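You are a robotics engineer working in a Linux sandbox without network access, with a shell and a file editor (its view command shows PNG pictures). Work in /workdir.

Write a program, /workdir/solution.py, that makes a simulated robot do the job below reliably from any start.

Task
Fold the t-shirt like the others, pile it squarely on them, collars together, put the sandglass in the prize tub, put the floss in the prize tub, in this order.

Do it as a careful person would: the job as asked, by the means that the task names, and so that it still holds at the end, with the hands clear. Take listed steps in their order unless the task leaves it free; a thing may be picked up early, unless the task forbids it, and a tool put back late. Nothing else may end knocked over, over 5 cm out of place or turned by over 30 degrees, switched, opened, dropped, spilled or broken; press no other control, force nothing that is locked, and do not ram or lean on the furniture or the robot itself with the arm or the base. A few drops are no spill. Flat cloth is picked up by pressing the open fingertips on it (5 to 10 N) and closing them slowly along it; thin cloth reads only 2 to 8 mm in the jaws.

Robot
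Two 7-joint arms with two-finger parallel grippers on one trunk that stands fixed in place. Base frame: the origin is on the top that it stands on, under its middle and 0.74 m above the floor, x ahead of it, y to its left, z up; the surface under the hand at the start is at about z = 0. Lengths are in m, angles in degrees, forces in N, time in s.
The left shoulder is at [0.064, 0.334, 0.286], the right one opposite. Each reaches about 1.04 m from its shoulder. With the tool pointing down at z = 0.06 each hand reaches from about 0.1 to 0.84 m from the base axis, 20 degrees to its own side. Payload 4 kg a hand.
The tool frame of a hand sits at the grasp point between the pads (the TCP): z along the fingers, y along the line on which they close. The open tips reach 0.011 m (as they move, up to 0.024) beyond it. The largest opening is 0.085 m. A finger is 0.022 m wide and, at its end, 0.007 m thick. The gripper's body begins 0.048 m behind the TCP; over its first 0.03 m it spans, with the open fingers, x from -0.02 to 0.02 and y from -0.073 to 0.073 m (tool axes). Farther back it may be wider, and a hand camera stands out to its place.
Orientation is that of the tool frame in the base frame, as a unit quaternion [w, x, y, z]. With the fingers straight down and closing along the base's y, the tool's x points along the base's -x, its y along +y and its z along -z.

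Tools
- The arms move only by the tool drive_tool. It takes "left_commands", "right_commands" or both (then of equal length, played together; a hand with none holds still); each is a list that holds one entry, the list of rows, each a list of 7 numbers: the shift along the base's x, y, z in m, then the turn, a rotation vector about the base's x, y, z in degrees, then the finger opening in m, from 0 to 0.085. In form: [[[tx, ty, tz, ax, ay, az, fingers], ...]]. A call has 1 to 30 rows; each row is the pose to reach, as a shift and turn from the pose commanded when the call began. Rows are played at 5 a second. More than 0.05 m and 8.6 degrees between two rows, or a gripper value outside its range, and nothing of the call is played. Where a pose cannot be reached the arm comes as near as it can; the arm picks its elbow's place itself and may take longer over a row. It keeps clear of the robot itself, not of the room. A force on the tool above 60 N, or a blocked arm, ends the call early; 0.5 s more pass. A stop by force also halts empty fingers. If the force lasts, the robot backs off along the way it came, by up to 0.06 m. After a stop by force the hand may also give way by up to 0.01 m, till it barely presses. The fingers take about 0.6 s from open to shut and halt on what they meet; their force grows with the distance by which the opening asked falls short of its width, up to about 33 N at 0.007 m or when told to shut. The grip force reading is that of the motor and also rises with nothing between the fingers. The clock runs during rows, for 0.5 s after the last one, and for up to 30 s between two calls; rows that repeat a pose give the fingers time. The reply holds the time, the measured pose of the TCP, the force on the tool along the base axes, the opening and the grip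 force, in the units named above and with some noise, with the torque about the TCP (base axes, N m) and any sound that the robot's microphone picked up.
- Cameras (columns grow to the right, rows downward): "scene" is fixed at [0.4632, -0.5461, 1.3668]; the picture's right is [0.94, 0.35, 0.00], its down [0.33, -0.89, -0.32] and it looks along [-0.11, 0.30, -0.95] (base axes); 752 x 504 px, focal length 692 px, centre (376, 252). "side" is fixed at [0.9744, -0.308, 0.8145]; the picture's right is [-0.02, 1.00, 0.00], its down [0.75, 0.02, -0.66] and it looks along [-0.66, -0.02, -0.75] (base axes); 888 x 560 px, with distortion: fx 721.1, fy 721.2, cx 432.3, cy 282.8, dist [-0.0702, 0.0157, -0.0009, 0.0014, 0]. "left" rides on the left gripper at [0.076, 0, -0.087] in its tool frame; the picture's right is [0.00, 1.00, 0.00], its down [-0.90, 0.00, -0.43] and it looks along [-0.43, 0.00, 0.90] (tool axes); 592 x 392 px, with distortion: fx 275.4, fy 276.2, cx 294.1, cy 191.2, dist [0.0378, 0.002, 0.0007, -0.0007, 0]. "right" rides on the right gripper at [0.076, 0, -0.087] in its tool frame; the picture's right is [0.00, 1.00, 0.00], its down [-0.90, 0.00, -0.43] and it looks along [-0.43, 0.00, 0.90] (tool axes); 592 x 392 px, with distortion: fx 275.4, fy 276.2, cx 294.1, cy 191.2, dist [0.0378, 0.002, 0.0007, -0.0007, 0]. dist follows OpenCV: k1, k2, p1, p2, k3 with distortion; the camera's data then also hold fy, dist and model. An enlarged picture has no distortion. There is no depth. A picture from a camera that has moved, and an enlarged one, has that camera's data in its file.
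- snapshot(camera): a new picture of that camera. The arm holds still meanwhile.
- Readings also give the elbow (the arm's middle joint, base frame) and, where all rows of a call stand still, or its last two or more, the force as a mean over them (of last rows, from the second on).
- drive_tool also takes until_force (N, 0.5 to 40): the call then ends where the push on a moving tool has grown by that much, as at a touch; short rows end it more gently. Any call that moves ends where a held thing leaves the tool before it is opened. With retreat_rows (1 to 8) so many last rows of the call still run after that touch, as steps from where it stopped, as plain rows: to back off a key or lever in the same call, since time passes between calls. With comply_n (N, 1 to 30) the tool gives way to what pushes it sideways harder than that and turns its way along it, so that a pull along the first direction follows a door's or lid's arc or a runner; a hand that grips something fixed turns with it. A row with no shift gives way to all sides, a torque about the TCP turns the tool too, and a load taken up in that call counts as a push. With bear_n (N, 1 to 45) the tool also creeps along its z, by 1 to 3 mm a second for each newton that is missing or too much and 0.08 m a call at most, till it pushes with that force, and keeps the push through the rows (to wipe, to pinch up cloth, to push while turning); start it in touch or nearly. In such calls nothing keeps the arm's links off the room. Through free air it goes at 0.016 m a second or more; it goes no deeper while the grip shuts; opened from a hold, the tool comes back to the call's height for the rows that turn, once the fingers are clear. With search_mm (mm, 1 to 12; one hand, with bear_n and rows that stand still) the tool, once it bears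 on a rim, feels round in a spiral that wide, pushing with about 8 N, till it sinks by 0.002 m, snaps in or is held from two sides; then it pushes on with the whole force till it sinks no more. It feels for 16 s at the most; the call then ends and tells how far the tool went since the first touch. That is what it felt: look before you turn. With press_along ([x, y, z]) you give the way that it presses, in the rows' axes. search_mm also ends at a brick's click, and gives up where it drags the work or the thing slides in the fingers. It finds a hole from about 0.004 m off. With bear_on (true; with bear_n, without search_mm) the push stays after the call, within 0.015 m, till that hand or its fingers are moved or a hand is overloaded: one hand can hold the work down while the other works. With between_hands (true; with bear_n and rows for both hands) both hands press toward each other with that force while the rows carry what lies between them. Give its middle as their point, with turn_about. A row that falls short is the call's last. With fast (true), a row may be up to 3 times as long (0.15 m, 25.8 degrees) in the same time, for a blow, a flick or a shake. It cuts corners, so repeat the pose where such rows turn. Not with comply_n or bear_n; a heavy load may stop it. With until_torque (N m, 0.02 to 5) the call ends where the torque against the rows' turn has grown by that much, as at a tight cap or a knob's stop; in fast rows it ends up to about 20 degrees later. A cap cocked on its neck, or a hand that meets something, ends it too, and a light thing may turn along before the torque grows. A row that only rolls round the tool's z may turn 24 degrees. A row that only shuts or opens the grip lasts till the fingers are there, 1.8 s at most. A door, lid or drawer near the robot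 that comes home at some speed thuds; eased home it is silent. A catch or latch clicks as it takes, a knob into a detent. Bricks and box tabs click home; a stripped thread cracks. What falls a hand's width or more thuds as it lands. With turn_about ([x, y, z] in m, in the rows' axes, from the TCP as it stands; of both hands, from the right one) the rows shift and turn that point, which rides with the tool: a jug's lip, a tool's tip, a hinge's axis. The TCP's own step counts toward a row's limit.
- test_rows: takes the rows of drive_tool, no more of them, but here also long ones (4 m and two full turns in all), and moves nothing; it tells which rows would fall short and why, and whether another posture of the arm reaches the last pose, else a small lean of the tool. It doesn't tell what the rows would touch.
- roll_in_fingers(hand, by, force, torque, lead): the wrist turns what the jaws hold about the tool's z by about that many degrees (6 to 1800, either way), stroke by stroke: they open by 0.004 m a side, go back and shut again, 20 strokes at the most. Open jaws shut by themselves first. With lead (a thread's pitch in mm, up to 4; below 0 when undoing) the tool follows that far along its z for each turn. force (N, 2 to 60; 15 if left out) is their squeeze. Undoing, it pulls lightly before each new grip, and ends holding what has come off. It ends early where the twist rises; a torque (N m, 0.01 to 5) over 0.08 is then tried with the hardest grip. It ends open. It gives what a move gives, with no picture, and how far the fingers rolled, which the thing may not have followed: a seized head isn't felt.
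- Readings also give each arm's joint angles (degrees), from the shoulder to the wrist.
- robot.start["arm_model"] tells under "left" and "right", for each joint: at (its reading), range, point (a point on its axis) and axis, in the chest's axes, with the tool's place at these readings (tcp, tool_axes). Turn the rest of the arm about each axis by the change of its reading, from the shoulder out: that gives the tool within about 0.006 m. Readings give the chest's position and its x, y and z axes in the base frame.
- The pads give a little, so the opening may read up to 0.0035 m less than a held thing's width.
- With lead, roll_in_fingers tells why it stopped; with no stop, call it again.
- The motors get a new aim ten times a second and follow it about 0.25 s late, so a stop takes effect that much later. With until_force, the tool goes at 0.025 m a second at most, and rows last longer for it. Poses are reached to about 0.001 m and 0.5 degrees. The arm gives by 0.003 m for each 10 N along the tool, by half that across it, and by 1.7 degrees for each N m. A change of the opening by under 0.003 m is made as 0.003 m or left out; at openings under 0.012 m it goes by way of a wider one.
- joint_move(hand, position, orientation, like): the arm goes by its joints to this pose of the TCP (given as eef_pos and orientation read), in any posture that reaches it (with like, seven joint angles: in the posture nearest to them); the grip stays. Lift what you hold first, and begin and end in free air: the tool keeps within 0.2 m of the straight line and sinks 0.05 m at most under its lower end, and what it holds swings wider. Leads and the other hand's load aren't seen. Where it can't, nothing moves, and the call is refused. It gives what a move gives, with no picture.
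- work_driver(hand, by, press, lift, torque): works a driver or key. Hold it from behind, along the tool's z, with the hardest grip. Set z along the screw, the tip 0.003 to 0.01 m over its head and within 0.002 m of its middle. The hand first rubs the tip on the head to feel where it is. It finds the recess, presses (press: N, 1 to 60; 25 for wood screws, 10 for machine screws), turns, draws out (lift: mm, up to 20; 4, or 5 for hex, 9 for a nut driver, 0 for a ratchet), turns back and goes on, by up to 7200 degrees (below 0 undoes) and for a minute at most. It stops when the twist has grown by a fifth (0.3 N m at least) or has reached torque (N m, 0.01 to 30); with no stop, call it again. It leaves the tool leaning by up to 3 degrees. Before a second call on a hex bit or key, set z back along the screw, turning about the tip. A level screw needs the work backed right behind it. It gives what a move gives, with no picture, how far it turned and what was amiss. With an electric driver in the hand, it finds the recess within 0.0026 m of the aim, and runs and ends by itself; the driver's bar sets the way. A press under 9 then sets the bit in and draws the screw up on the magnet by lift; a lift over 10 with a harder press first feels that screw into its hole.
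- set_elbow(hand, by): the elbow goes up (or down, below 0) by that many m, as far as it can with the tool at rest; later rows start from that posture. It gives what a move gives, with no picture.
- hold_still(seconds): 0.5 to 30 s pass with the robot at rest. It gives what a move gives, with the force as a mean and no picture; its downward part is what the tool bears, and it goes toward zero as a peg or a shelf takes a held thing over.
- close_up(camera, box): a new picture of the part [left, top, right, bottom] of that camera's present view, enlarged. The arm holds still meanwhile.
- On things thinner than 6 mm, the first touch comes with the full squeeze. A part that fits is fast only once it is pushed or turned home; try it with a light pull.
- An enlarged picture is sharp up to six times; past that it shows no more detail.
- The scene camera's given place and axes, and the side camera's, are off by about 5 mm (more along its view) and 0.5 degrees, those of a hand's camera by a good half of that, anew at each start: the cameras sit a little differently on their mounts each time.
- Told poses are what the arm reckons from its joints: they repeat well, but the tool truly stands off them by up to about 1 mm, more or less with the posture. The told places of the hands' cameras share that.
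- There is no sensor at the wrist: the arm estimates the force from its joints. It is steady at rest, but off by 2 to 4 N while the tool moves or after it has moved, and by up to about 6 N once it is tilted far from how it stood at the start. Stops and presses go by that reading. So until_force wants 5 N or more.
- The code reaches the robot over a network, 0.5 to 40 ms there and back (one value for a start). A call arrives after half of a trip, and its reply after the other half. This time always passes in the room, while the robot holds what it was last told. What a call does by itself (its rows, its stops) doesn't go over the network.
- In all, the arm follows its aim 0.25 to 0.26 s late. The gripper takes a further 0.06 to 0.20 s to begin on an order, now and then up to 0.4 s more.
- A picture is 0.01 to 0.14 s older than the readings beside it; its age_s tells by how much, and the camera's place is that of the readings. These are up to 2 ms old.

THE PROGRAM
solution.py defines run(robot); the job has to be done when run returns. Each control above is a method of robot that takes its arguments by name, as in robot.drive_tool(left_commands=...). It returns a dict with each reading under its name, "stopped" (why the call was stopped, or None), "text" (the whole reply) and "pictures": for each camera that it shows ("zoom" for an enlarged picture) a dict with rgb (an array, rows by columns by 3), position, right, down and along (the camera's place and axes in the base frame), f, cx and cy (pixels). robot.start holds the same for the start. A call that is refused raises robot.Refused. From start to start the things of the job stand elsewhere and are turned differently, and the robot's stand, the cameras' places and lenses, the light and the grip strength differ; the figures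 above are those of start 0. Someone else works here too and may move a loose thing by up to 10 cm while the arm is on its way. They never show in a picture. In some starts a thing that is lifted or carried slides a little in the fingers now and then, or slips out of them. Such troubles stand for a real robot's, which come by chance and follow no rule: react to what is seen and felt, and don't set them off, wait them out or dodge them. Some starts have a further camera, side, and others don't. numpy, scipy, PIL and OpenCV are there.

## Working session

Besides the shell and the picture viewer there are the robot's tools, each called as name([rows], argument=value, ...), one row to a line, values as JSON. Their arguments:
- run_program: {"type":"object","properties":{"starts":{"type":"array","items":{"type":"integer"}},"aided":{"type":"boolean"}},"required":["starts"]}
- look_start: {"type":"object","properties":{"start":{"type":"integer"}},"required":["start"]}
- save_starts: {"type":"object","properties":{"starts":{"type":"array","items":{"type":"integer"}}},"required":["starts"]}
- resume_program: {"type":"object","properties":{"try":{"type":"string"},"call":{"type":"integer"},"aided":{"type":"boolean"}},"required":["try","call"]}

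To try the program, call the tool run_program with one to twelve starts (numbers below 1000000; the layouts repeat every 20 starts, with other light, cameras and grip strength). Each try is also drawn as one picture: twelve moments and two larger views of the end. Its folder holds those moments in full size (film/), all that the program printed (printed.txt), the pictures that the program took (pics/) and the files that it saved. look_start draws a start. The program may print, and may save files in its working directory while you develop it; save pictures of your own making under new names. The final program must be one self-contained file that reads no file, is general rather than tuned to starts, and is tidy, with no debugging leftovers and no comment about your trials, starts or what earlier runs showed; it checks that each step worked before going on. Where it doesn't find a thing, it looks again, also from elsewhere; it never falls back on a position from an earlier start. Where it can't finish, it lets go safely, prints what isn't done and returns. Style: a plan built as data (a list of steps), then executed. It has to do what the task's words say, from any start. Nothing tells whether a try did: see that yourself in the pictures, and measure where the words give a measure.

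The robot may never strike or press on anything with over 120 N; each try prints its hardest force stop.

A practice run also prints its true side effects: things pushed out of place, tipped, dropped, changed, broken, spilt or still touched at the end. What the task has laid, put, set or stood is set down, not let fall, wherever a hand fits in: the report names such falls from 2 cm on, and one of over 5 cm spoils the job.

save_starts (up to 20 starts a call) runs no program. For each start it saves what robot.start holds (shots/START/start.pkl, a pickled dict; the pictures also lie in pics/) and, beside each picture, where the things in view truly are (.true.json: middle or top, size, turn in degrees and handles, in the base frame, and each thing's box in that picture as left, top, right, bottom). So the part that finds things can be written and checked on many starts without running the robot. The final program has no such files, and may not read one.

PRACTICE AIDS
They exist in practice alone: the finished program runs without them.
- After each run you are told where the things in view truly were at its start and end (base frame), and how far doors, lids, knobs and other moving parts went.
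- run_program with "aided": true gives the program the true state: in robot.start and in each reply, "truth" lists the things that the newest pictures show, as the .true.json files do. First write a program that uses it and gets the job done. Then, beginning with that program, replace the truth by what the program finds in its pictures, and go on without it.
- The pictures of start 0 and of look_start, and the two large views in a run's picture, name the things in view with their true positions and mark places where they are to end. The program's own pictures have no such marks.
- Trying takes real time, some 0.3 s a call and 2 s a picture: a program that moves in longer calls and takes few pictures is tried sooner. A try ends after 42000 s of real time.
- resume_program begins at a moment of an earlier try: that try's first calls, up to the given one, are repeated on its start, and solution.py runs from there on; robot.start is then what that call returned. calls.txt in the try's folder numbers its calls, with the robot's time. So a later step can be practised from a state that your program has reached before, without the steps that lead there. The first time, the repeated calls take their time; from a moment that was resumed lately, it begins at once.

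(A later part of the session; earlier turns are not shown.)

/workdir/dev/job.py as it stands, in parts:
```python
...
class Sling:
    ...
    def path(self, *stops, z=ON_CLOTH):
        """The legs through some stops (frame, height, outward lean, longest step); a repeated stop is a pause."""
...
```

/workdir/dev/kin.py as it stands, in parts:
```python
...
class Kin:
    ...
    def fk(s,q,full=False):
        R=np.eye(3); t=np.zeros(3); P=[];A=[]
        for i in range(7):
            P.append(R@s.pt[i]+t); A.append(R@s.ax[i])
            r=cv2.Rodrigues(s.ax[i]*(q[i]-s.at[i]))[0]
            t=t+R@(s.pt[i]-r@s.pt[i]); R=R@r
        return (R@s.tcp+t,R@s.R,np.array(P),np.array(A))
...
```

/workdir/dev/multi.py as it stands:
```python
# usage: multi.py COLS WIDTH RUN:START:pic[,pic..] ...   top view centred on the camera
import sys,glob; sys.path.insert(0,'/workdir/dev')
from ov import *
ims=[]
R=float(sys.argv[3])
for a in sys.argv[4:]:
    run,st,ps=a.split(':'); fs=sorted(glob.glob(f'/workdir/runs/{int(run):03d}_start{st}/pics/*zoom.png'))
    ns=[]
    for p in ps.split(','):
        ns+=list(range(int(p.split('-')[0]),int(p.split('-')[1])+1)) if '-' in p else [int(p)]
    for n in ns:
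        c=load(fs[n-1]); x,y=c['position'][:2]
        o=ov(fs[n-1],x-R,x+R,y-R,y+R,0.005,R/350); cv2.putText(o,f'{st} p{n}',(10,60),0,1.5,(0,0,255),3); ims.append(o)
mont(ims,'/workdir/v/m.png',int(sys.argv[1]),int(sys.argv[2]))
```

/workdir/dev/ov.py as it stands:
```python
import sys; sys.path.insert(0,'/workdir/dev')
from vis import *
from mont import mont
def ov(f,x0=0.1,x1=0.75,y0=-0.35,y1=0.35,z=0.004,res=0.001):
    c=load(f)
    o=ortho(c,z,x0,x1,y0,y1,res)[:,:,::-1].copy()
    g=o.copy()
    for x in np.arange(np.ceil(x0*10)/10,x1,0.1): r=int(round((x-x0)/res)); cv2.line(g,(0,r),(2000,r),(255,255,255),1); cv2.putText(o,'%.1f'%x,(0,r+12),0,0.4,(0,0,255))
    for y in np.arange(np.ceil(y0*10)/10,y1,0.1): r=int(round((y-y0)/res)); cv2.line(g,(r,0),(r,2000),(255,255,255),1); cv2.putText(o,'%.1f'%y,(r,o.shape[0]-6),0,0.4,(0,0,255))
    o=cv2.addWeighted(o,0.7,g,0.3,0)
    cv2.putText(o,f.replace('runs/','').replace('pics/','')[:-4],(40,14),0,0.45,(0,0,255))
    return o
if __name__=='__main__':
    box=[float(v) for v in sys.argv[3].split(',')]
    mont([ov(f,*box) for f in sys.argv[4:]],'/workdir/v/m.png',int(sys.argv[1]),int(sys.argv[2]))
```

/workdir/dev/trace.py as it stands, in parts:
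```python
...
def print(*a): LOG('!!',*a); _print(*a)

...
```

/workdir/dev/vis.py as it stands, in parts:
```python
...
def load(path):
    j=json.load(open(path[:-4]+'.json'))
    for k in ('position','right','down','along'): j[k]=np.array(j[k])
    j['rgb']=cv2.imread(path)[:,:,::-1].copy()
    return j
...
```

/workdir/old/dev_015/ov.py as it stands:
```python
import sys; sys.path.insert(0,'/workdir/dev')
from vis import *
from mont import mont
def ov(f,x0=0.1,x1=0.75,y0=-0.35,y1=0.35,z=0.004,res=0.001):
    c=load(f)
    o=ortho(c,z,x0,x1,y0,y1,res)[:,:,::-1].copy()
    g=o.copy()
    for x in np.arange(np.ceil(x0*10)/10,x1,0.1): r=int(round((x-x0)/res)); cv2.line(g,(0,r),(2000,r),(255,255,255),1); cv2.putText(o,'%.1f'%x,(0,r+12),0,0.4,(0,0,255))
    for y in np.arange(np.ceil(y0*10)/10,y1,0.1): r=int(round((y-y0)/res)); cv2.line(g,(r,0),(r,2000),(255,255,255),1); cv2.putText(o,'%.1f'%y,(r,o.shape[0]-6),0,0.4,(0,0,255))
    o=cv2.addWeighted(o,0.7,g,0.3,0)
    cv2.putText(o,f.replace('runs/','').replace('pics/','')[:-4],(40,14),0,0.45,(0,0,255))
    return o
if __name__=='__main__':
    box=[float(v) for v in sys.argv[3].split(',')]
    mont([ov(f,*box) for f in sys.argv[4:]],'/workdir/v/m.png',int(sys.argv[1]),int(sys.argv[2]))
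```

View /workdir/v/m.png

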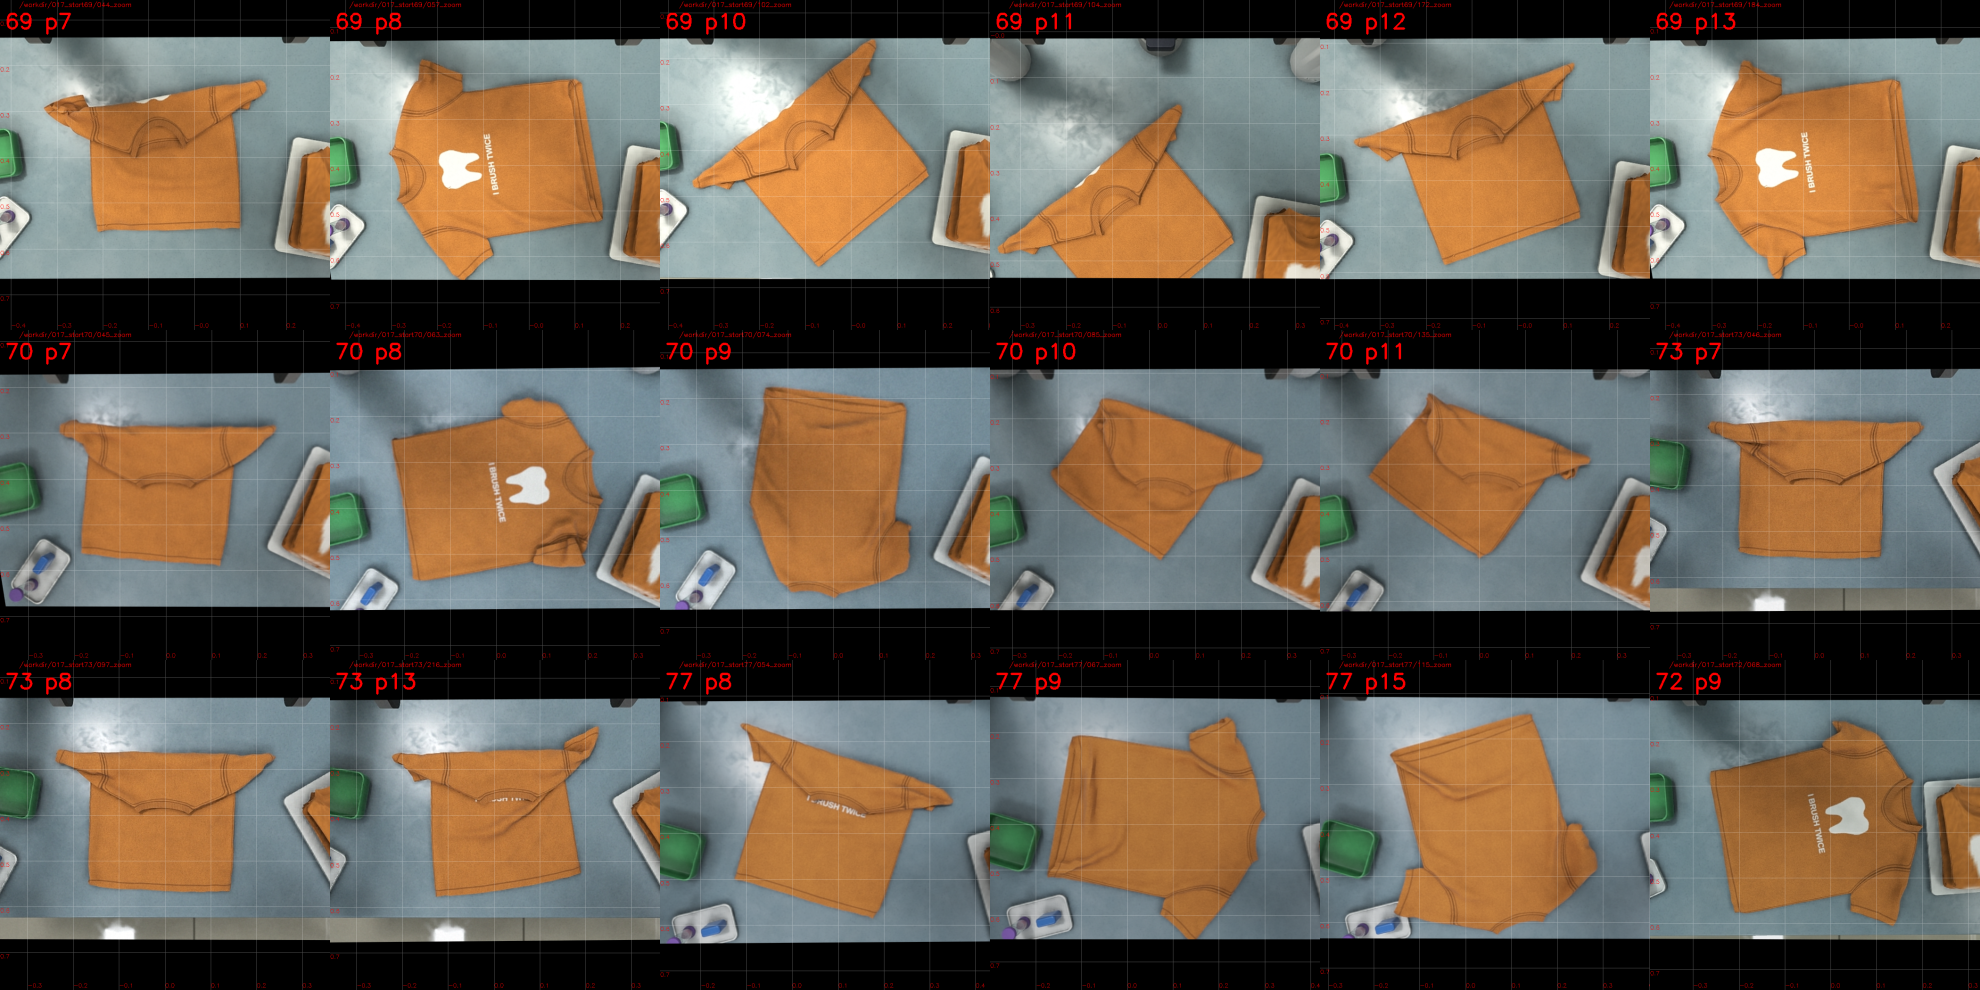

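```bash
cd /workdir && awk '/pic 7 /,/pic 8 /' runs/017_start73/log.txt | grep -E "laying|UNREACH|elbow|ready_for" | cut -c1-330 | head -14; echo; awk '/pic 10 /,/pic 11 /' runs/017_start70/log.txt | grep -E "laying|UNREACH|elbow|ready_for|SHORT" | cut -c1-300 | head -12; echo; grep -h -B1 UNREACH runs/017_start{70,71,74,75,78}/log.txt | grep -v '^--' | cut -c1-260 | head -40
```

```text
  laying [ 0.525 -0.011] -2 -> [0.325 0.154] -80 {'right': ([0.0, -0.136], 269), 'left': ([-0.0, 0.136], 269)}
  UNREACH right hand would fall short: row 12, 13, 14, 15, 16, 17 (row 12: joint 6 at its end (1 is at the shoulder); short by 0.022 m and 12.0 degrees; another posture of the arm reaches the last pose)
  <ready_for False real 1053 clk 81.1 None ('l', [0.5504, 0.1241, 0.1602], [0.6, 1.1, -0.8], 0.0384, [41, 44, 35, 76, -25, 73, -91]) ('r', [0.5424, -0.147, 0.1604], [-3.8, 0.6, -1.0], 0.0372, [3, 43, -31, 78, 19, 70, 52]) 
  laying [ 0.525 -0.011] -2 -> [ 0.325 -0.169] 80 {'right': ([0.0, -0.136], 89), 'left': ([-0.0, 0.136], 89)}
  elbow left [-7.2, 57.1, -65.6, 73.4, 46.5, 82.7, 37.4] 84.3 -> [14.1, 41.7, -13.7, 74.6, 7.1, 69.5, 64.6] 86.8
  elbow right [53.8, 54.1, 71.0, 81.4, -49.8, 84.5, -74.6] 86.8 -> [32.7, 39.6, 23.3, 79.8, -17.1, 68.9, -99.2] 89.1
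  UNREACH left hand would fall short: row 12, 13, 14, 15, 16, 17, 18 (row 12: joint 6 at its end (1 is at the shoulder); short by 0.008 m and 5.0 degrees; another posture of the arm reaches the last pose)
  <ready_for False real 1061 clk 89.1 None ('l', [0.5501, 0.124, 0.16], [0.3, 1.2, -1.4], 0.0384, [14, 42, -14, 75, 7, 70, 65]) ('r', [0.5419, -0.147, 0.1602], [-1.2, 0.4, 0.2], 0.0372, [33, 40, 23, 80, -17, 69, -99]) 
  laying [ 0.525 -0.011] -2 -> [0.365 0.154] -90 {'right': ([0.0, -0.136], 269), 'left': ([-0.0, 0.136], 269)}
  elbow left [52.6, 53.0, 64.6, 76.8, -45.9, 83.1, -76.6] 92.5 -> [32.1, 41.1, 18.7, 75.8, -14.0, 70.0, -99.7] 94.8
  elbow right [-12.3, 59.2, -72.8, 77.6, 51.3, 84.5, 29.9] 94.8 -> [10.7, 39.9, -15.4, 78.6, 8.0, 67.4, 61.0] 97.4
  UNREACH right hand would fall short: row 11, 12, 13, 14, 15, 16, 17, 18, 19, 20 (row 11: joint 6 at its end (1 is at the shoulder); short by 0.025 m and 12.0 degrees; another posture of the arm reaches the last pose)
  <ready_for False real 1070 clk 97.4 None ('l', [0.5503, 0.124, 0.1601], [1.5, 0.7, 0.2], 0.0384, [32, 41, 19, 76, -14, 70, -100]) ('r', [0.5418, -0.1473, 0.1599], [-4.0, -1.7, -0.2], 0.0372, [11, 40, -15, 79, 8, 67, 61]) 
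  laying [ 0.525 -0.011] -2 -> [ 0.365 -0.154] 90 {'right': ([0.0, -0.136], 89), 'left': ([-0.0, 0.136], 89)}

  laying [ 0.397 -0.082] 143 -> [ 0.226 -0.002] -5 {'left': ([-0.0, 0.133], 89), 'right': ([0.0, -0.133], 89)}
  SHORT None ['left hand out of reach, approached as far as the arm can: row 3 (row 3: the arm would meet the other arm; short by 0.068 m and 9.0 degrees)']
  elbow right [-9.6, 61.0, -85.8, 84.7, 56.8, 87.3, -34.6] 157.1 -> [17.0, 33.2, -16.8, 85.9, 5.7, 63.6, 5.1] 160.2
  UNREACH left hand would fall short: row 6, 7 (row 6: the arm would meet the other arm; short by 0.115 m and 21.0 degrees; another posture of the arm reaches the last pose) right hand would fall short: row 6 (row 6: the arm would meet the other arm; short by 0.025 m and 4.0 degrees; another posture
  <ready_for False real 2191 clk 161.9 None ('l', [0.3337, -0.2017, 0.1599], [-1.6, -2.5, 2.5], 0.0385, [64, 49, 5, 57, -6, 78, -111]) ('r', [0.4928, 0.014, 0.1588], [-0.4, -1.1, -1.0], 0.0372, [25, 43, -19, 74, 9, 66, 8]) 
  laying [ 0.397 -0.082] 143 -> [0.211 0.   ] 0 {'left': ([-0.0, 0.133], 89), 'right': ([0.0, -0.133], 89)}
  UNREACH left hand would fall short: row 6 (row 6: the arm would meet the other arm; short by 0.119 m and 20.0 degrees; another posture of the arm reaches the last pose) right hand would fall short: row 6 (row 6: the arm would meet the other arm; short by 0.038 m and 6.0 degrees; another posture of
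  <ready_for False real 2192 clk 162.8 None ('l', [0.3347, -0.2026, 0.16], [-2.6, -2.0, 0.9], 0.0385, [64, 50, 5, 57, -6, 78, -111]) ('r', [0.4933, 0.0116, 0.1602], [0.1, -0.5, -0.8], 0.0372, [25, 43, -19, 74, 9, 66, 9]) 
  laying [ 0.397 -0.082] 143 -> [ 0.211 -0.013] 5 {'left': ([-0.0, 0.133], 89), 'right': ([0.0, -0.133], 89)}
  UNREACH left hand would fall short: row 6, 7 (row 6: the arm would meet the other arm; short by 0.053 m and 9.0 degrees; another posture of the arm reaches the last pose) right hand would fall short: row 7 (row 7: the arm would meet the other arm; short by 0.061 m and 10.0 degrees; another posture
  <ready_for False real 2194 clk 163.8 None ('l', [0.3347, -0.2026, 0.1601], [-2.6, -2.1, 0.9], 0.0385, [64, 50, 5, 57, -6, 78, -111]) ('r', [0.4932, 0.0117, 0.1601], [0.0, -0.4, -0.8], 0.0372, [25, 43, -19, 74, 9, 66, 9]) 
  laying [ 0.397 -0.082] 143 -> [0.226 0.025] -10 {'left': ([-0.0, 0.133], 89), 'right': ([0.0, -0.133], 89)}

  elbow left [-2.0, 60.5, -65.5, 64.2, 49.3, 86.8, 42.0] 77.7 -> [15.2, 46.6, -16.4, 65.2, 10.5, 74.1, 64.7] 80.0
  UNREACH left hand would fall short: row 15, 16, 17, 18 (row 15: the arm would meet the other arm; short by 0.034 m and 8.0 degrees; another posture of the arm reaches the last pose)
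  <repose None real 2188 clk 160.2 None ('l', [0.3345, -0.2031, 0.1598], [-1.5, -2.9, 1.1], 0.0385, [64, 50, 5, 56, -6, 79, -111]) ('r', [0.4848, -0.0851, 0.1858], [-0.9, 0.5, -0.1], 0.0372, [17, 33, -17, 86, 6, 64, 5]) 
  UNREACH left hand would fall short: row 6, 7 (row 6: the arm would meet the other arm; short by 0.115 m and 21.0 degrees; another posture of the arm reaches the last pose) right hand would fall short: row 6 (row 6: the arm would meet the other arm; short by 
  laying [ 0.397 -0.082] 143 -> [0.211 0.   ] 0 {'left': ([-0.0, 0.133], 89), 'right': ([0.0, -0.133], 89)}
  UNREACH left hand would fall short: row 6 (row 6: the arm would meet the other arm; short by 0.119 m and 20.0 degrees; another posture of the arm reaches the last pose) right hand would fall short: row 6 (row 6: the arm would meet the other arm; short by 0.0
  laying [ 0.397 -0.082] 143 -> [ 0.211 -0.013] 5 {'left': ([-0.0, 0.133], 89), 'right': ([0.0, -0.133], 89)}
  UNREACH left hand would fall short: row 6, 7 (row 6: the arm would meet the other arm; short by 0.053 m and 9.0 degrees; another posture of the arm reaches the last pose) right hand would fall short: row 7 (row 7: the arm would meet the other arm; short by 0
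  laying [ 0.397 -0.082] 143 -> [0.226 0.025] -10 {'left': ([-0.0, 0.133], 89), 'right': ([0.0, -0.133], 89)}
  UNREACH left hand would fall short: row 5, 6, 7 (row 5: the arm would meet the other arm; short by 0.039 m and 4.0 degrees; another posture of the arm reaches the last pose) right hand would fall short: row 7 (row 7: the arm would meet the other arm; short b
  <repose None real 2626 clk 225.4 None ('l', [0.3351, -0.2245, 0.1597], [-0.4, -2.2, 0.7], 0.0385, [64, 53, 6, 50, -7, 82, -114]) ('r', [0.4891, -0.0105, 0.1602], [-1.2, -0.6, 1.0], 0.0372, [36, 39, 4, 78, -8, 65, 24]) 
  UNREACH left hand would fall short: row 6 (row 6: the arm would meet the other arm; short by 0.089 m and 16.0 degrees; another posture of the arm reaches the last pose) right hand would fall short: row 6 (row 6: the arm would meet the other arm; short by 0.0
  laying [ 0.395 -0.105] 145 -> [0.211 0.   ] 0 {'left': ([-0.0, 0.132], 90), 'right': ([0.0, -0.132], 90)}
  UNREACH left hand would fall short: row 6 (row 6: the arm would meet the other arm; short by 0.081 m and 14.0 degrees; another posture of the arm reaches the last pose) right hand would fall short: row 6 (row 6: the arm would meet the other arm; short by 0.0
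  laying [ 0.395 -0.105] 145 -> [ 0.211 -0.013] 5 {'left': ([-0.0, 0.132], 90), 'right': ([0.0, -0.132], 90)}
  UNREACH left hand would fall short: row 6 (row 6: the arm would meet the other arm; short by 0.013 m and 2.0 degrees; another posture of the arm reaches the last pose) right hand would fall short: row 6 (row 6: the arm would meet the other arm; short by 0.01
  laying [ 0.395 -0.105] 145 -> [0.226 0.025] -10 {'left': ([-0.0, 0.132], 90), 'right': ([0.0, -0.132], 90)}
  UNREACH left hand would fall short: row 5, 6 (row 5: the arm would meet the other arm; short by 0.01 m and 1.0 degrees; another posture of the arm reaches the last pose) right hand would fall short: row 6 (row 6: the arm would meet the other arm; short by 0.
  laying [ 0.311 -0.034] 49 -> [ 0.635 -0.075] 150 {'right': ([0.0, 0.0], 180)}
  UNREACH right hand would fall short: row 12, 13, 14, 15, 16, 17, 18, 19, 20 (row 12: the arm would meet the other arm; short by 0.045 m and 17.0 degrees; another posture of the arm reaches the last pose)
  laying [ 0.311 -0.034] 49 -> [ 0.62  -0.105] 140 {'right': ([0.0, 0.0], 180)}
  UNREACH right hand would fall short: row 11, 12, 13, 14, 15, 16, 17, 18, 19, 20, 21 (row 11: the arm would meet the other arm; short by 0.006 m and 2.0 degrees; another posture of the arm reaches the last pose)
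  elbow right [43.2, 56.8, 60.2, 62.9, -46.6, 87.8, -83.4] 168.3 -> [28.3, 48.1, 20.6, 61.9, -17.0, 77.2, -100.3] 170.4
  UNREACH left hand would fall short: row 18 (row 18: the arm would meet the other arm; short by 0.01 m and 2.0 degrees; another posture of the arm reaches the last pose)
  elbow right [54.6, 42.5, 66.5, 98.9, -41.0, 72.4, -79.1] 260.3 -> [28.9, 29.6, 20.9, 97.9, -14.0, 59.4, -105.0] 262.6
  UNREACH left hand would fall short: row 18 (row 18: the arm would meet the other arm; short by 0.038 m and 9.0 degrees; another posture of the arm reaches the last pose)
  laying [0.417 0.068] -62 -> [0.305 0.345] -90 {'left': ([0.0, 0.0], 180)}
  UNREACH left hand would fall short: row 14, 15, 16, 17, 18, 19, 20, 21, 22, 23, 24, 25, 26, 27, 28, 29, 30 (row 14: the arm would meet the other arm; short by 0.031 m and 4.0 degrees; another posture of the arm reaches the last pose)
  laying [0.417 0.068] -62 -> [0.605 0.18 ] -140 {'left': ([0.0, 0.0], 180)}
  UNREACH left hand would fall short: row 12, 13, 14, 15, 16, 17, 18, 19 (row 12: the arm would meet the other arm; short by 0.041 m and 12.0 degrees; another posture of the arm reaches the last pose)
  laying [ 0.37  -0.025] 94 -> [ 0.62  -0.105] 140 {'right': ([0.0, 0.0], 180)}
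  UNREACH right hand would fall short: row 10, 11, 12, 13, 14, 15, 16, 17, 18 (row 10: the arm would meet the other arm; short by 0.022 m and 4.0 degrees; another posture of the arm reaches the last pose)
  laying [ 0.37  -0.025] 94 -> [ 0.635 -0.105] 150 {'right': ([0.0, 0.0], 180)}
  UNREACH right hand would fall short: row 11, 12, 13, 14, 15, 16, 17 (row 11: the arm would meet the other arm; short by 0.05 m and 9.0 degrees; another posture of the arm reaches the last pose)
  laying [ 0.227 -0.145] 60 -> [0.305 0.345] -90 {'left': ([0.0, 0.0], 180)}
  UNREACH left hand would fall short: row 16, 17, 18, 19 (row 16: the arm would meet the other arm; short by 0.014 m and 10.0 degrees; another posture of the arm reaches the last pose)
  laying [ 0.351 -0.016] 54 -> [ 0.605 -0.12 ] 140 {'right': ([0.0, 0.0], 180)}
  UNREACH right hand would fall short: row 10, 11, 12, 13, 14, 15, 16, 17, 18, 19, 20 (row 10: the arm would meet the other arm; short by 0.027 m and 5.0 degrees; another posture of the arm reaches the last pose)
  laying [ 0.351 -0.016] 54 -> [ 0.635 -0.105] 150 {'right': ([0.0, 0.0], 180)}
  UNREACH right hand would fall short: row 10, 11, 12, 13, 14, 15, 16, 17, 18, 19 (row 10: the arm would meet the other arm; short by 0.018 m and 4.0 degrees; another posture of the arm reaches the last pose)
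```

```bash
cd /workdir && cat dev/kin.py; python3 - <<'E'
import pickle,glob
f=sorted(glob.glob('shots/*/start.pkl'))[0]
d=pickle.load(open(f,'rb')); print(d['arm_model'])
E
```

```text
import pickle,numpy as np,sys
sys.path.insert(0,'/workdir/dev')
from base import *
D=pickle.load(open('/workdir/shots/0/start.pkl','rb'))
class Kin:
    def __init__(s,h,D=D):
        m=D['arm_model'][h]; s.at=np.radians(m['at']); s.rng=np.radians(m['range'])
        c=np.array(D['chest position'])
        s.pt=np.array(m['point'])+c; s.ax=np.array(m['axis']); s.ax/=np.linalg.norm(s.ax,axis=1)[:,None]
        s.tcp=np.array(m['tcp'])+c; s.R=np.array(m['tool_axes']).T
    def fk(s,q,full=False):
        R=np.eye(3); t=np.zeros(3); P=[];A=[]
        for i in range(7):
            P.append(R@s.pt[i]+t); A.append(R@s.ax[i])
            r=cv2.Rodrigues(s.ax[i]*(q[i]-s.at[i]))[0]
            t=t+R@(s.pt[i]-r@s.pt[i]); R=R@r
        return (R@s.tcp+t,R@s.R,np.array(P),np.array(A))
    def ik(s,p,R,q=None,it=100):
        q=s.at.copy() if q is None else q.copy()
        for _ in range(it):
            x,r,P,A=s.fk(q)
            e=np.r_[p-x,0.3*cv2.Rodrigues(R@r.T)[0].ravel()]
            if np.linalg.norm(e)<1e-4: break
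            J=np.vstack([np.cross(A,x-P).T,0.3*A.T])
            n=np.linalg.norm(e); e=e*min(1,0.05/n)
            free=np.ones(7)
            for k in range(3):
                Jf=J*free
                dq=Jf.T@np.linalg.solve(Jf@Jf.T+1e-4*np.eye(6),e)
                bad=((q+dq<s.rng[:,0])|(q+dq>s.rng[:,1]))&(free>0)
                if not bad.any(): break
                free[bad]=0
            q=np.clip(q+dq,s.rng[:,0],s.rng[:,1])
        x,r,P,A=s.fk(q)
        return q,np.linalg.norm(np.r_[p-x,0.3*cv2.Rodrigues(R@r.T)[0].ravel()])
if __name__=='__main__':
    K=Kin('left')
    for lean,ld in ((0,0),(30,0),(45,0),(70,0),(45,-45),(45,-90),(70,-90),(30,180)):
        print('lean',lean,ld,'max z; rows x, cols y=-0.2..0.4')
        for x in (0.15,0.25,0.35,0.45,0.55,0.65):
            row=[]
            for y in (-0.2,-0.1,0,0.1,0.2,0.3,0.4):
                ok=[]; q=None
                for z in np.arange(0,0.95,0.05):
                    q,e=K.ik(np.array([x,y,z]),tool_rot(0,lean,ld).as_matrix(),q,60)
                    if e<2e-3: ok.append(z)
                row.append(f'{min(ok):.2f}-{max(ok):.2f}' if ok else '    -    ')
            print(x,' '.join(row))
{'left': {'at': [45.69, 35.53, 3.49, 44.63, -2.04, 99.89, 136.76], 'range': [[-175.0, 175.0], [-126.0, 126.0], [-175.0, 175.0], [2.0, 145.0], [-175.0, 175.0], [-117.0, 117.0], [-175.0, 175.0]], 'point': [[0.06, 0.33, -0.1283], [0.0638, 0.3338, 0.0], [0.1538, 0.2507, 0.1713], [0.2349, 0.1586, 0.3422], [0.3802, 0.0134, 0.3778], [0.4562, -0.0582, 0.396], [0.4561, -0.0583, 0.2285]], 'axis': [[0.0, 0.0, -1.0], [0.7155, 0.6986, 0.0], [0.4059, -0.4158, 0.8139], [0.6796, 0.7327, 0.0354], [0.7182, -0.6744, 0.1717], [0.6845, 0.729, 0.0003], [0.0001, 0.0003, -1.0]], 'slides': [False, False, False, False, False, False, False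], 'tcp': [0.4561, -0.0582, 0.0865], 'tool_axes': [[-1.0, -0.0008, -0.0001], [-0.0008, 1.0, 0.0003], [0.0001, 0.0003, -1.0]]}, 'right': {'at': [-28.38, 23.22, 14.7, 82.97, -5.96, 74.62, -136.46], 'range': [[-175.0, 175.0], [-126.0, 126.0], [-175.0, 175.0], [2.0, 145.0], [-175.0, 175.0], [-117.0, 117.0], [-175.0, 175.0]], 'point': [[0.06, -0.33, -0.1283], [0.0574, -0.3347, 0.0], [0.1274, -0.3798, 0.1934], [0.2046, -0.4145, 0.3861], [0.3545, -0.5481, 0.33], [0.4287, -0.6183, 0.3018], [0.4287, -0.6181, 0.1343]], 'axis': [[0.0, 0.0, 1.0], [0.4753, 0.8798, 0.0], [-0.3469, 0.1874, -0.919], [0.6649, 0.7402, -0.1], [-0.699, 0.6638, 0.2661], [0.6886, 0.7251, 0.0001], [0.0006, -0.0007, 1.0]], 'slides': [False, False, False, False, False, False, False], 'tcp': [0.4286, -0.618, -0.0077], 'tool_axes': [[-1.0, -0.0004, 0.0006], [-0.0004, 1.0, 0.0007], [-0.0006, 0.0007, -1.0]]}}
```

```bash
cd /workdir && sed -n 1,12p runs/017_start73/calls.txt | cut -c1-400; grep -h -A3 ">> lay_by_hem" runs/017_start7[24-9]/log.txt | grep -E "laying" | awk '{$1=""; print}' | cut -c1-150 | head -70
```

```text
1 3.5 s drive_tool
2 3.5 s close_up
3 3.6 s close_up
4 7.1 s drive_tool
5 7.1 s close_up
6 9.3 s drive_tool
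7 11.2 s set_elbow
8 16.6 s drive_tool
9 17.3 s drive_tool
10 19.5 s drive_tool
11 19.6 s close_up
12 22.4 s drive_tool
 [ 0.547 -0.029] 186 -> [ 0.42 -0.214] 100 {'right': ([-0.0, 0.14], 90), 'left': ([0.0, -0.14], 90)}
 [ 0.553 -0.037] 187 -> [ 0.42 -0.214] 100 {'right': ([-0.0, 0.137], 90), 'left': ([0.0, -0.137], 90)}
 [ 0.417 -0.209] -81 -> [ 0.196 -0.005] -10 {'left': ([-0.0, 0.137], 90), 'right': ([-0.0, -0.137], 270)}
 [ 0.548 -0.012] 191 -> [ 0.405 -0.214] 100 {'right': ([0.0, 0.135], 90), 'left': ([0.0, -0.135], -90)}
 [ 0.403 -0.212] -82 -> [ 0.196 -0.005] -10 {'left': ([0.0, 0.138], 90), 'right': ([0.0, -0.138], 270)}
 [0.567 0.042] 183 -> [0.405 0.199] 260 {'right': ([-0.0, 0.14], -90), 'left': ([0.0, -0.14], -90)}
 [0.567 0.014] -11 -> [0.271 0.03 ] 0 {'left': ([-0.0, 0.14], 90), 'right': ([-0.0, -0.14], 270)}
 [0.587 0.013] 180 -> [0.405 0.199] 260 {'right': ([0.0, 0.142], -90), 'left': ([0.0, -0.142], -90)}
 [0.567 0.014] -4 -> [0.271 0.03 ] 0 {'left': ([-0.0, 0.14], 90), 'right': ([-0.0, -0.14], 270)}
 [ 0.486 -0.07 ] 167 -> [0.405 0.199] 260 {'right': ([-0.0, 0.136], -90), 'left': ([0.0, -0.136], -90)}
 [0.574 0.003] -5 -> [0.271 0.03 ] 0 {'left': ([0.0, 0.138], 90), 'right': ([0.0, -0.138], 270)}
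 [ 0.567 -0.003] 166 -> [0.405 0.199] 260 {'right': ([-0.0, 0.141], 90), 'left': ([0.0, -0.141], -90)}
 [0.406 0.201] 81 -> [0.271 0.03 ] 0 {'left': ([-0.0, 0.141], 90), 'right': ([0.0, -0.141], 270)}
 [ 0.534 -0.038] 169 -> [0.405 0.199] 260 {'right': ([-0.0, 0.141], -90), 'left': ([-0.0, -0.141], -90)}
 [0.574 0.006] -9 -> [0.37 0.184] -80 {'right': ([0.0, -0.14], 270), 'left': ([0.0, 0.14], 270)}
 [0.371 0.18 ] 98 -> [0.271 0.03 ] 0 {'left': ([-0.0, 0.139], 90), 'right': ([0.0, -0.139], 90)}
 [0.561 0.01 ] -3 -> [0.37 0.184] -80 {'right': ([-0.0, -0.14], 270), 'left': ([-0.0, 0.14], 270)}
 [0.369 0.182] -79 -> [0.271 0.03 ] 0 {'left': ([0.0, 0.135], 271), 'right': ([-0.0, -0.135], 271)}
 [ 0.514 -0.016] -12 -> [0.37 0.184] -80 {'right': ([0.0, -0.14], 270), 'left': ([-0.0, 0.14], 270)}
 [0.37 0.182] -78 -> [0.271 0.03 ] 0 {'left': ([0.0, 0.137], 271), 'right': ([0.0, -0.137], 271)}
 [ 0.527 -0.012] -10 -> [0.37 0.184] -80 {'right': ([0.0, -0.143], 270), 'left': ([0.0, 0.143], 270)}
 [0.528 0.062] 8 -> [0.37 0.184] -80 {'right': ([-0.0, -0.139], 270), 'left': ([0.0, 0.139], 270)}
 [0.367 0.182] -78 -> [0.271 0.03 ] 0 {'left': ([0.0, 0.138], 271), 'right': ([-0.0, -0.138], 271)}
 [ 0.543 -0.023] 176 -> [ 0.405 -0.184] 100 {'right': ([-0.0, 0.138], 90), 'left': ([-0.0, -0.138], 90)}
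 [0.565 0.013] 178 -> [ 0.405 -0.184] 100 {'right': ([0.0, 0.139], 90), 'left': ([-0.0, -0.139], 90)}
 [ 0.4 -0.191] 99 -> [ 0.241 -0.015] 0 {'left': ([-0.0, 0.137], 90), 'right': ([0.0, -0.137], 90)}
 [0.544 0.039] 185 -> [ 0.405 -0.184] 100 {'right': ([0.0, 0.14], 90), 'left': ([0.0, -0.14], 90)}
 [0.57 0.013] -1 -> [ 0.241 -0.015] 0 {'left': ([0.0, 0.14], 90), 'right': ([0.0, -0.14], 270)}
 [0.554 0.019] 181 -> [ 0.405 -0.184] 100 {'right': ([0.0, 0.14], 90), 'left': ([-0.0, -0.14], 90)}
 [ 0.55 -0.014] 177 -> [ 0.405 -0.184] 100 {'right': ([-0.0, 0.14], 90), 'left': ([0.0, -0.14], 90)}
 [ 0.564 -0. ] 177 -> [ 0.405 -0.184] 100 {'right': ([0.0, 0.139], 90), 'left': ([0.0, -0.139], 90)}
 [ 0.56 -0.015] -3 -> [ 0.241 -0.015] 0 {'left': ([0.0, 0.138], 90), 'right': ([-0.0, -0.138], 270)}
 [0.516 0.032] -16 -> [ 0.37 -0.124] 80 {'right': ([-0.0, -0.138], 90), 'left': ([-0.0, 0.138], 90)}
 [0.535 0.028] -20 -> [ 0.37 -0.124] 80 {'right': ([-0.0, -0.142], 90), 'left': ([-0.0, 0.142], 90)}
 [0.619 0.116] 0 -> [ 0.21 -0.008] 15 {'left': ([-0.0, 0.141], 90), 'right': ([-0.0, -0.141], 270)}
 [0.596 0.109] -4 -> [ 0.37 -0.124] 80 {'right': ([0.0, -0.139], 90), 'left': ([0.0, 0.139], 90)}
 [0.622 0.1 ] -1 -> [ 0.21 -0.008] 15 {'left': ([-0.0, 0.141], 90), 'right': ([0.0, -0.141], 270)}
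 [0.525 0.035] -20 -> [ 0.385 -0.139] 80 {'right': ([0.0, -0.142], 90), 'left': ([0.0, 0.142], 90)}
 [0.629 0.057] -9 -> [0.256 0.017] 5 {'left': ([0.0, 0.139], 90), 'right': ([-0.0, -0.139], 270)}
 [0.491 0.023] -19 -> [ 0.4 -0.109] 80 {'right': ([-0.0, -0.137], 91), 'left': ([0.0, 0.137], 91)}
 [0.517 0.021] -20 -> [ 0.415 -0.109] 80 {'right': ([-0.0, -0.141], 90), 'left': ([0.0, 0.141], 90)}
 [0.527 0.002] -20 -> [ 0.21 -0.008] 15 {'left': ([0.0, 0.14], 90), 'right': ([-0.0, -0.14], 270)}
```

```bash
cd /workdir && cat > /tmp/e.py <<'E'
import sys; sys.path.insert(0,'/workdir/dev')
from kin import *
def run(h,q0,turn,W):
    K=Kin(h); q=np.radians(q0); p,R0,_,_=K.fk(q)
    for a in np.linspace(0,turn,60)[1:]:
        R=Rotation.from_euler('z',a,degrees=True).as_matrix()@R0
        for _ in range(3):
            x,r,P,A=K.fk(q); e=np.r_[p-x,cv2.Rodrigues(R@r.T)[0].ravel()]
            J=np.vstack([np.cross(A,x-P).T,A.T]); Jw=J*W
            q=q+W*(Jw.T@np.linalg.solve(Jw@Jw.T+1e-7*np.eye(6),e))
    return np.round(np.degrees(q),1)
W=np.ones(7)
print(run('left',[41,44,35,76,-25,73,-91],-180,W),[-7.2, 57.1, -65.6, 73.4, 46.5, 82.7, 37.4])
print(run('right',[3,43,-31,78,19,70,52],-180,W),[53.8, 54.1, 71.0, 81.4, -49.8, 84.5, -74.6])
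print(run('left',[14, 42, -14, 75, 7, 70, 65],180,W),[52.6, 53.0, 64.6, 76.8, -45.9, 83.1, -76.6])
E
python3 /tmp/e.py
```

```text
[ 17.8  35.1 -10.   87.5   9.1  53.1  62.3] [-7.2, 57.1, -65.6, 73.4, 46.5, 82.7, 37.4]
[  33.9   32.4   17.9   92.7   -9.7   50.8 -106.1] [53.8, 54.1, 71.0, 81.4, -49.8, 84.5, -74.6]
[ 46.1  36.   34.7  91.3 -22.1  53.3 -92.6] [52.6, 53.0, 64.6, 76.8, -45.9, 83.1, -76.6]
```

```bash
cd /workdir && cat > /tmp/e.py <<'E'
import sys; sys.path.insert(0,'/workdir/dev')
from kin import *
def run(h,q0,turn,W):
    K=Kin(h); q=np.radians(q0); p,R0,_,_=K.fk(q)
    for a in np.linspace(0,turn,40)[1:]:
        R=R0@Rotation.from_euler('z',-a,degrees=True).as_matrix()
        for _ in range(2):
            x,r,P,A=K.fk(q); e=np.r_[p-x,cv2.Rodrigues(R@r.T)[0].ravel()]
            J=np.vstack([np.cross(A,x-P).T,A.T]); Jw=J*W
            q=q+W*(Jw.T@np.linalg.solve(Jw@Jw.T+1e-7*np.eye(6),e))
    return np.round(np.degrees(q),1)
D=[('left',[41,44,35,76,-25,73,-91],-180,[-7.2, 57.1, -65.6, 73.4, 46.5, 82.7, 37.4]),
('right',[3,43,-31,78,19,70,52],-180,[53.8, 54.1, 71.0, 81.4, -49.8, 84.5, -74.6]),
('left',[14, 42, -14, 75, 7, 70, 65],180,[52.6, 53.0, 64.6, 76.8, -45.9, 83.1, -76.6]),
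('right',[33, 40, 23, 80, -17, 69, -99],180,[-12.3, 59.2, -72.8, 77.6, 51.3, 84.5, 29.9])]
for w in (1,0.7,0.5,0.35):
    W=np.ones(7); W[6]=w
    for h,q,t,e in D: print(w,run(h,q,t,W),e)
E
python3 /tmp/e.py
```

```text
1 [ 17.   41.7 -10.2  74.7   5.7  69.2  66. ] [-7.2, 57.1, -65.6, 73.4, 46.5, 82.7, 37.4]
1 [  28.3   39.3   15.1   79.3  -11.9   68.7 -103.8] [53.8, 54.1, 71.0, 81.4, -49.8, 84.5, -74.6]
1 [ 38.3  43.2  31.4  76.3 -23.4  73.3 -92. ] [52.6, 53.0, 64.6, 76.8, -45.9, 83.1, -76.6]
1 [  7.2  41.4 -23.1  78.7  13.6  68.2  56.8] [-12.3, 59.2, -72.8, 77.6, 51.3, 84.5, 29.9]
0.7 [  0.1  49.3 -45.8  73.9  31.8  75.1  47.3] [-7.2, 57.1, -65.6, 73.4, 46.5, 82.7, 37.4]
0.7 [ 46.5  46.2  50.7  80.1 -35.5  76.6 -85.5] [53.8, 54.1, 71.0, 81.4, -49.8, 84.5, -74.6]
0.7 [ 52.3  53.7  65.1  77.  -46.8  85.1 -75.4] [52.6, 53.0, 64.6, 76.8, -45.9, 83.1, -76.6]
0.7 [ -8.1  52.3 -58.1  78.   39.9  77.4  37.5] [-12.3, 59.2, -72.8, 77.6, 51.3, 84.5, 29.9]
0.5 [ -8.6  69.  -86.8  73.4  64.7  95.9  28.1] [-7.2, 57.1, -65.6, 73.4, 46.5, 82.7, 37.4]
0.5 [ 56.3  66.8  91.2  80.6 -64.6 100.1 -66.9] [53.8, 54.1, 71.0, 81.4, -49.8, 84.5, -74.6]
0.5 [ 56.2  73.2  99.5  77.1 -72.6 108.6 -62.6] [52.6, 53.0, 64.6, 76.8, -45.9, 83.1, -76.6]
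0.5 [-12.6  73.8 -95.8  77.8  69.9 101.2  20.1] [-12.3, 59.2, -72.8, 77.6, 51.3, 84.5, 29.9]
0.35 [  -4.    86.7 -117.3   73.6   89.5  119.6   21.4] [-7.2, 57.1, -65.6, 73.4, 46.5, 82.7, 37.4]
0.35 [ 52.3  84.5 118.4  80.4 -85.5 123.9 -61.1] [53.8, 54.1, 71.0, 81.4, -49.8, 84.5, -74.6]
0.35 [ 53.   84.1 117.1  77.  -86.7 123.6 -60.2] [52.6, 53.0, 64.6, 76.8, -45.9, 83.1, -76.6]
0.35 [  -6.4   89.6 -122.1   78.    90.5  123.3   15. ] [-12.3, 59.2, -72.8, 77.6, 51.3, 84.5, 29.9]
```

```bash
cd /workdir && python3 dev/multi.py 6 330 0.27 17:72:15-18,20,21 17:78:10-13,15,16 17:79:14-17,19,20
```

```text
(no output)
```

View /workdir/v/m.png

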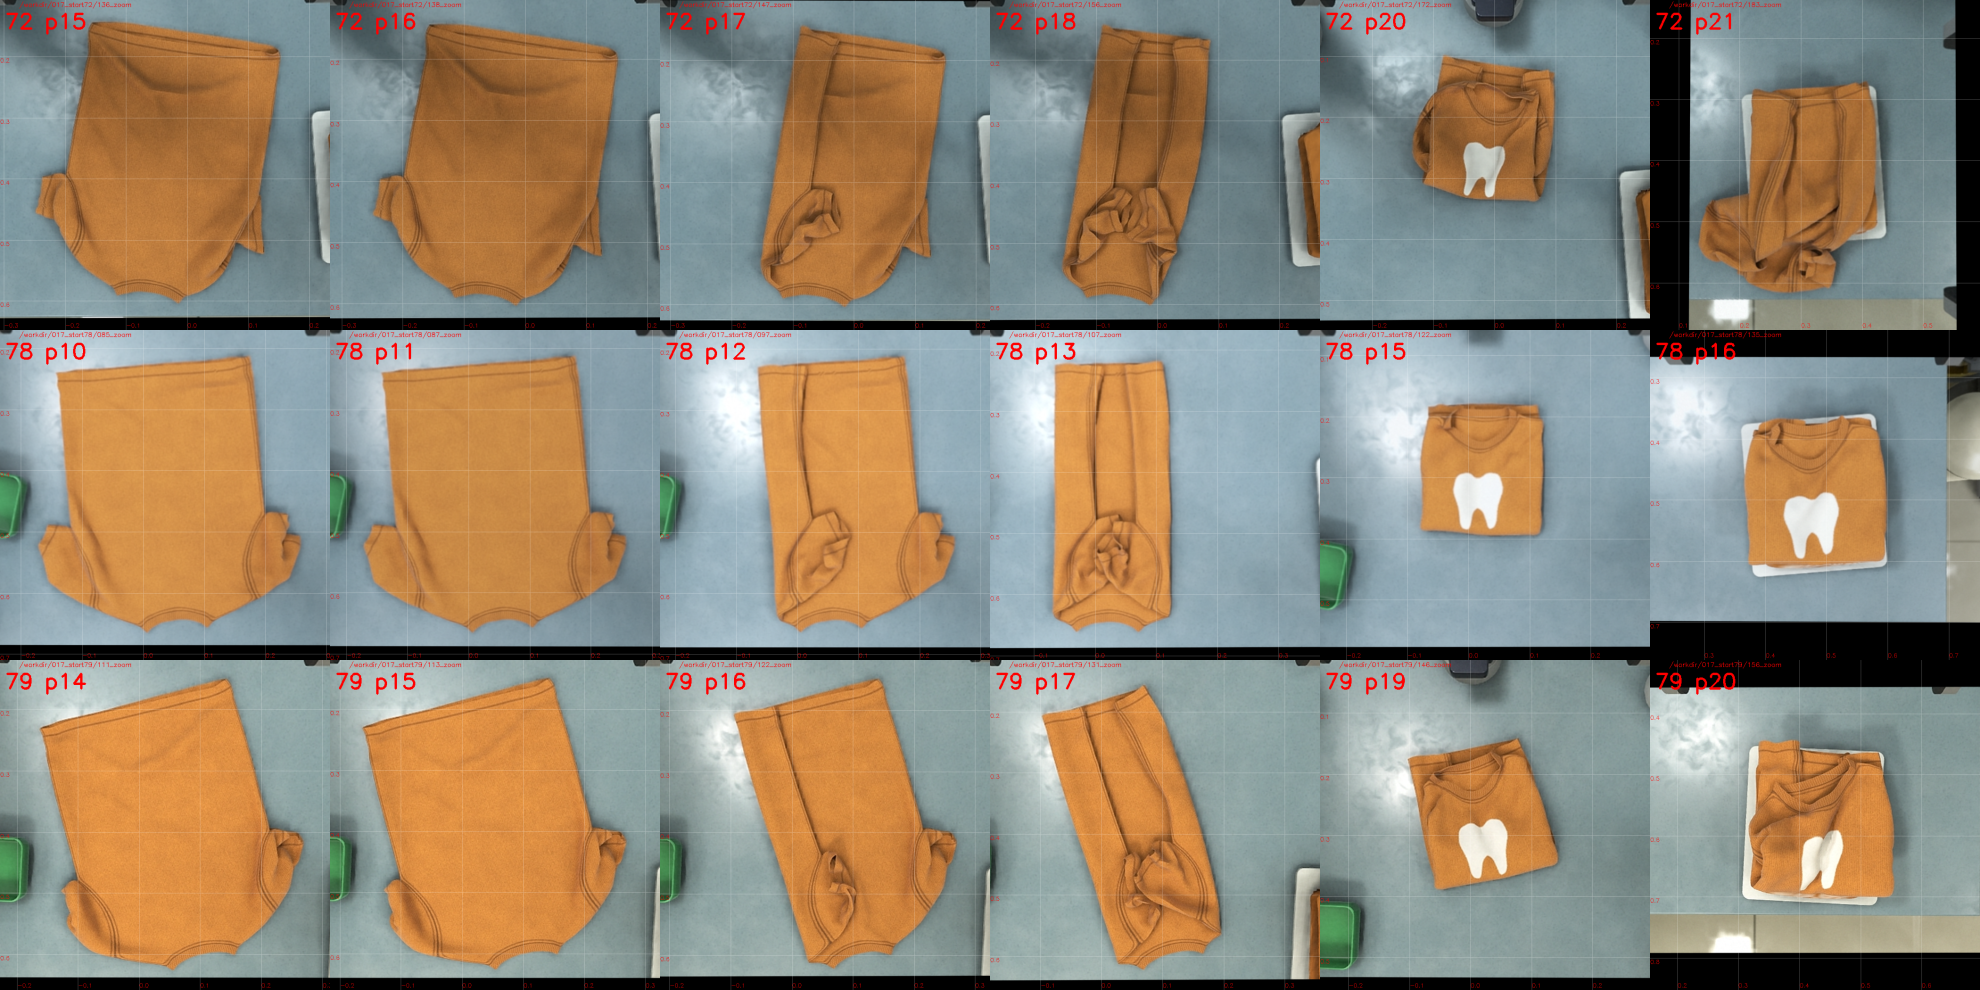

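```bash
cd /workdir && python3 dev/multi.py 9 220 0.31 17:72:8-15 17:78:9 17:74:7-14 17:78:10 17:75:10-18 17:76:7,8,9,10,11,12,13,14,15 17:79:7,8,10,11,13,14 17:77:11,14,15
```

```text
(no output)
```

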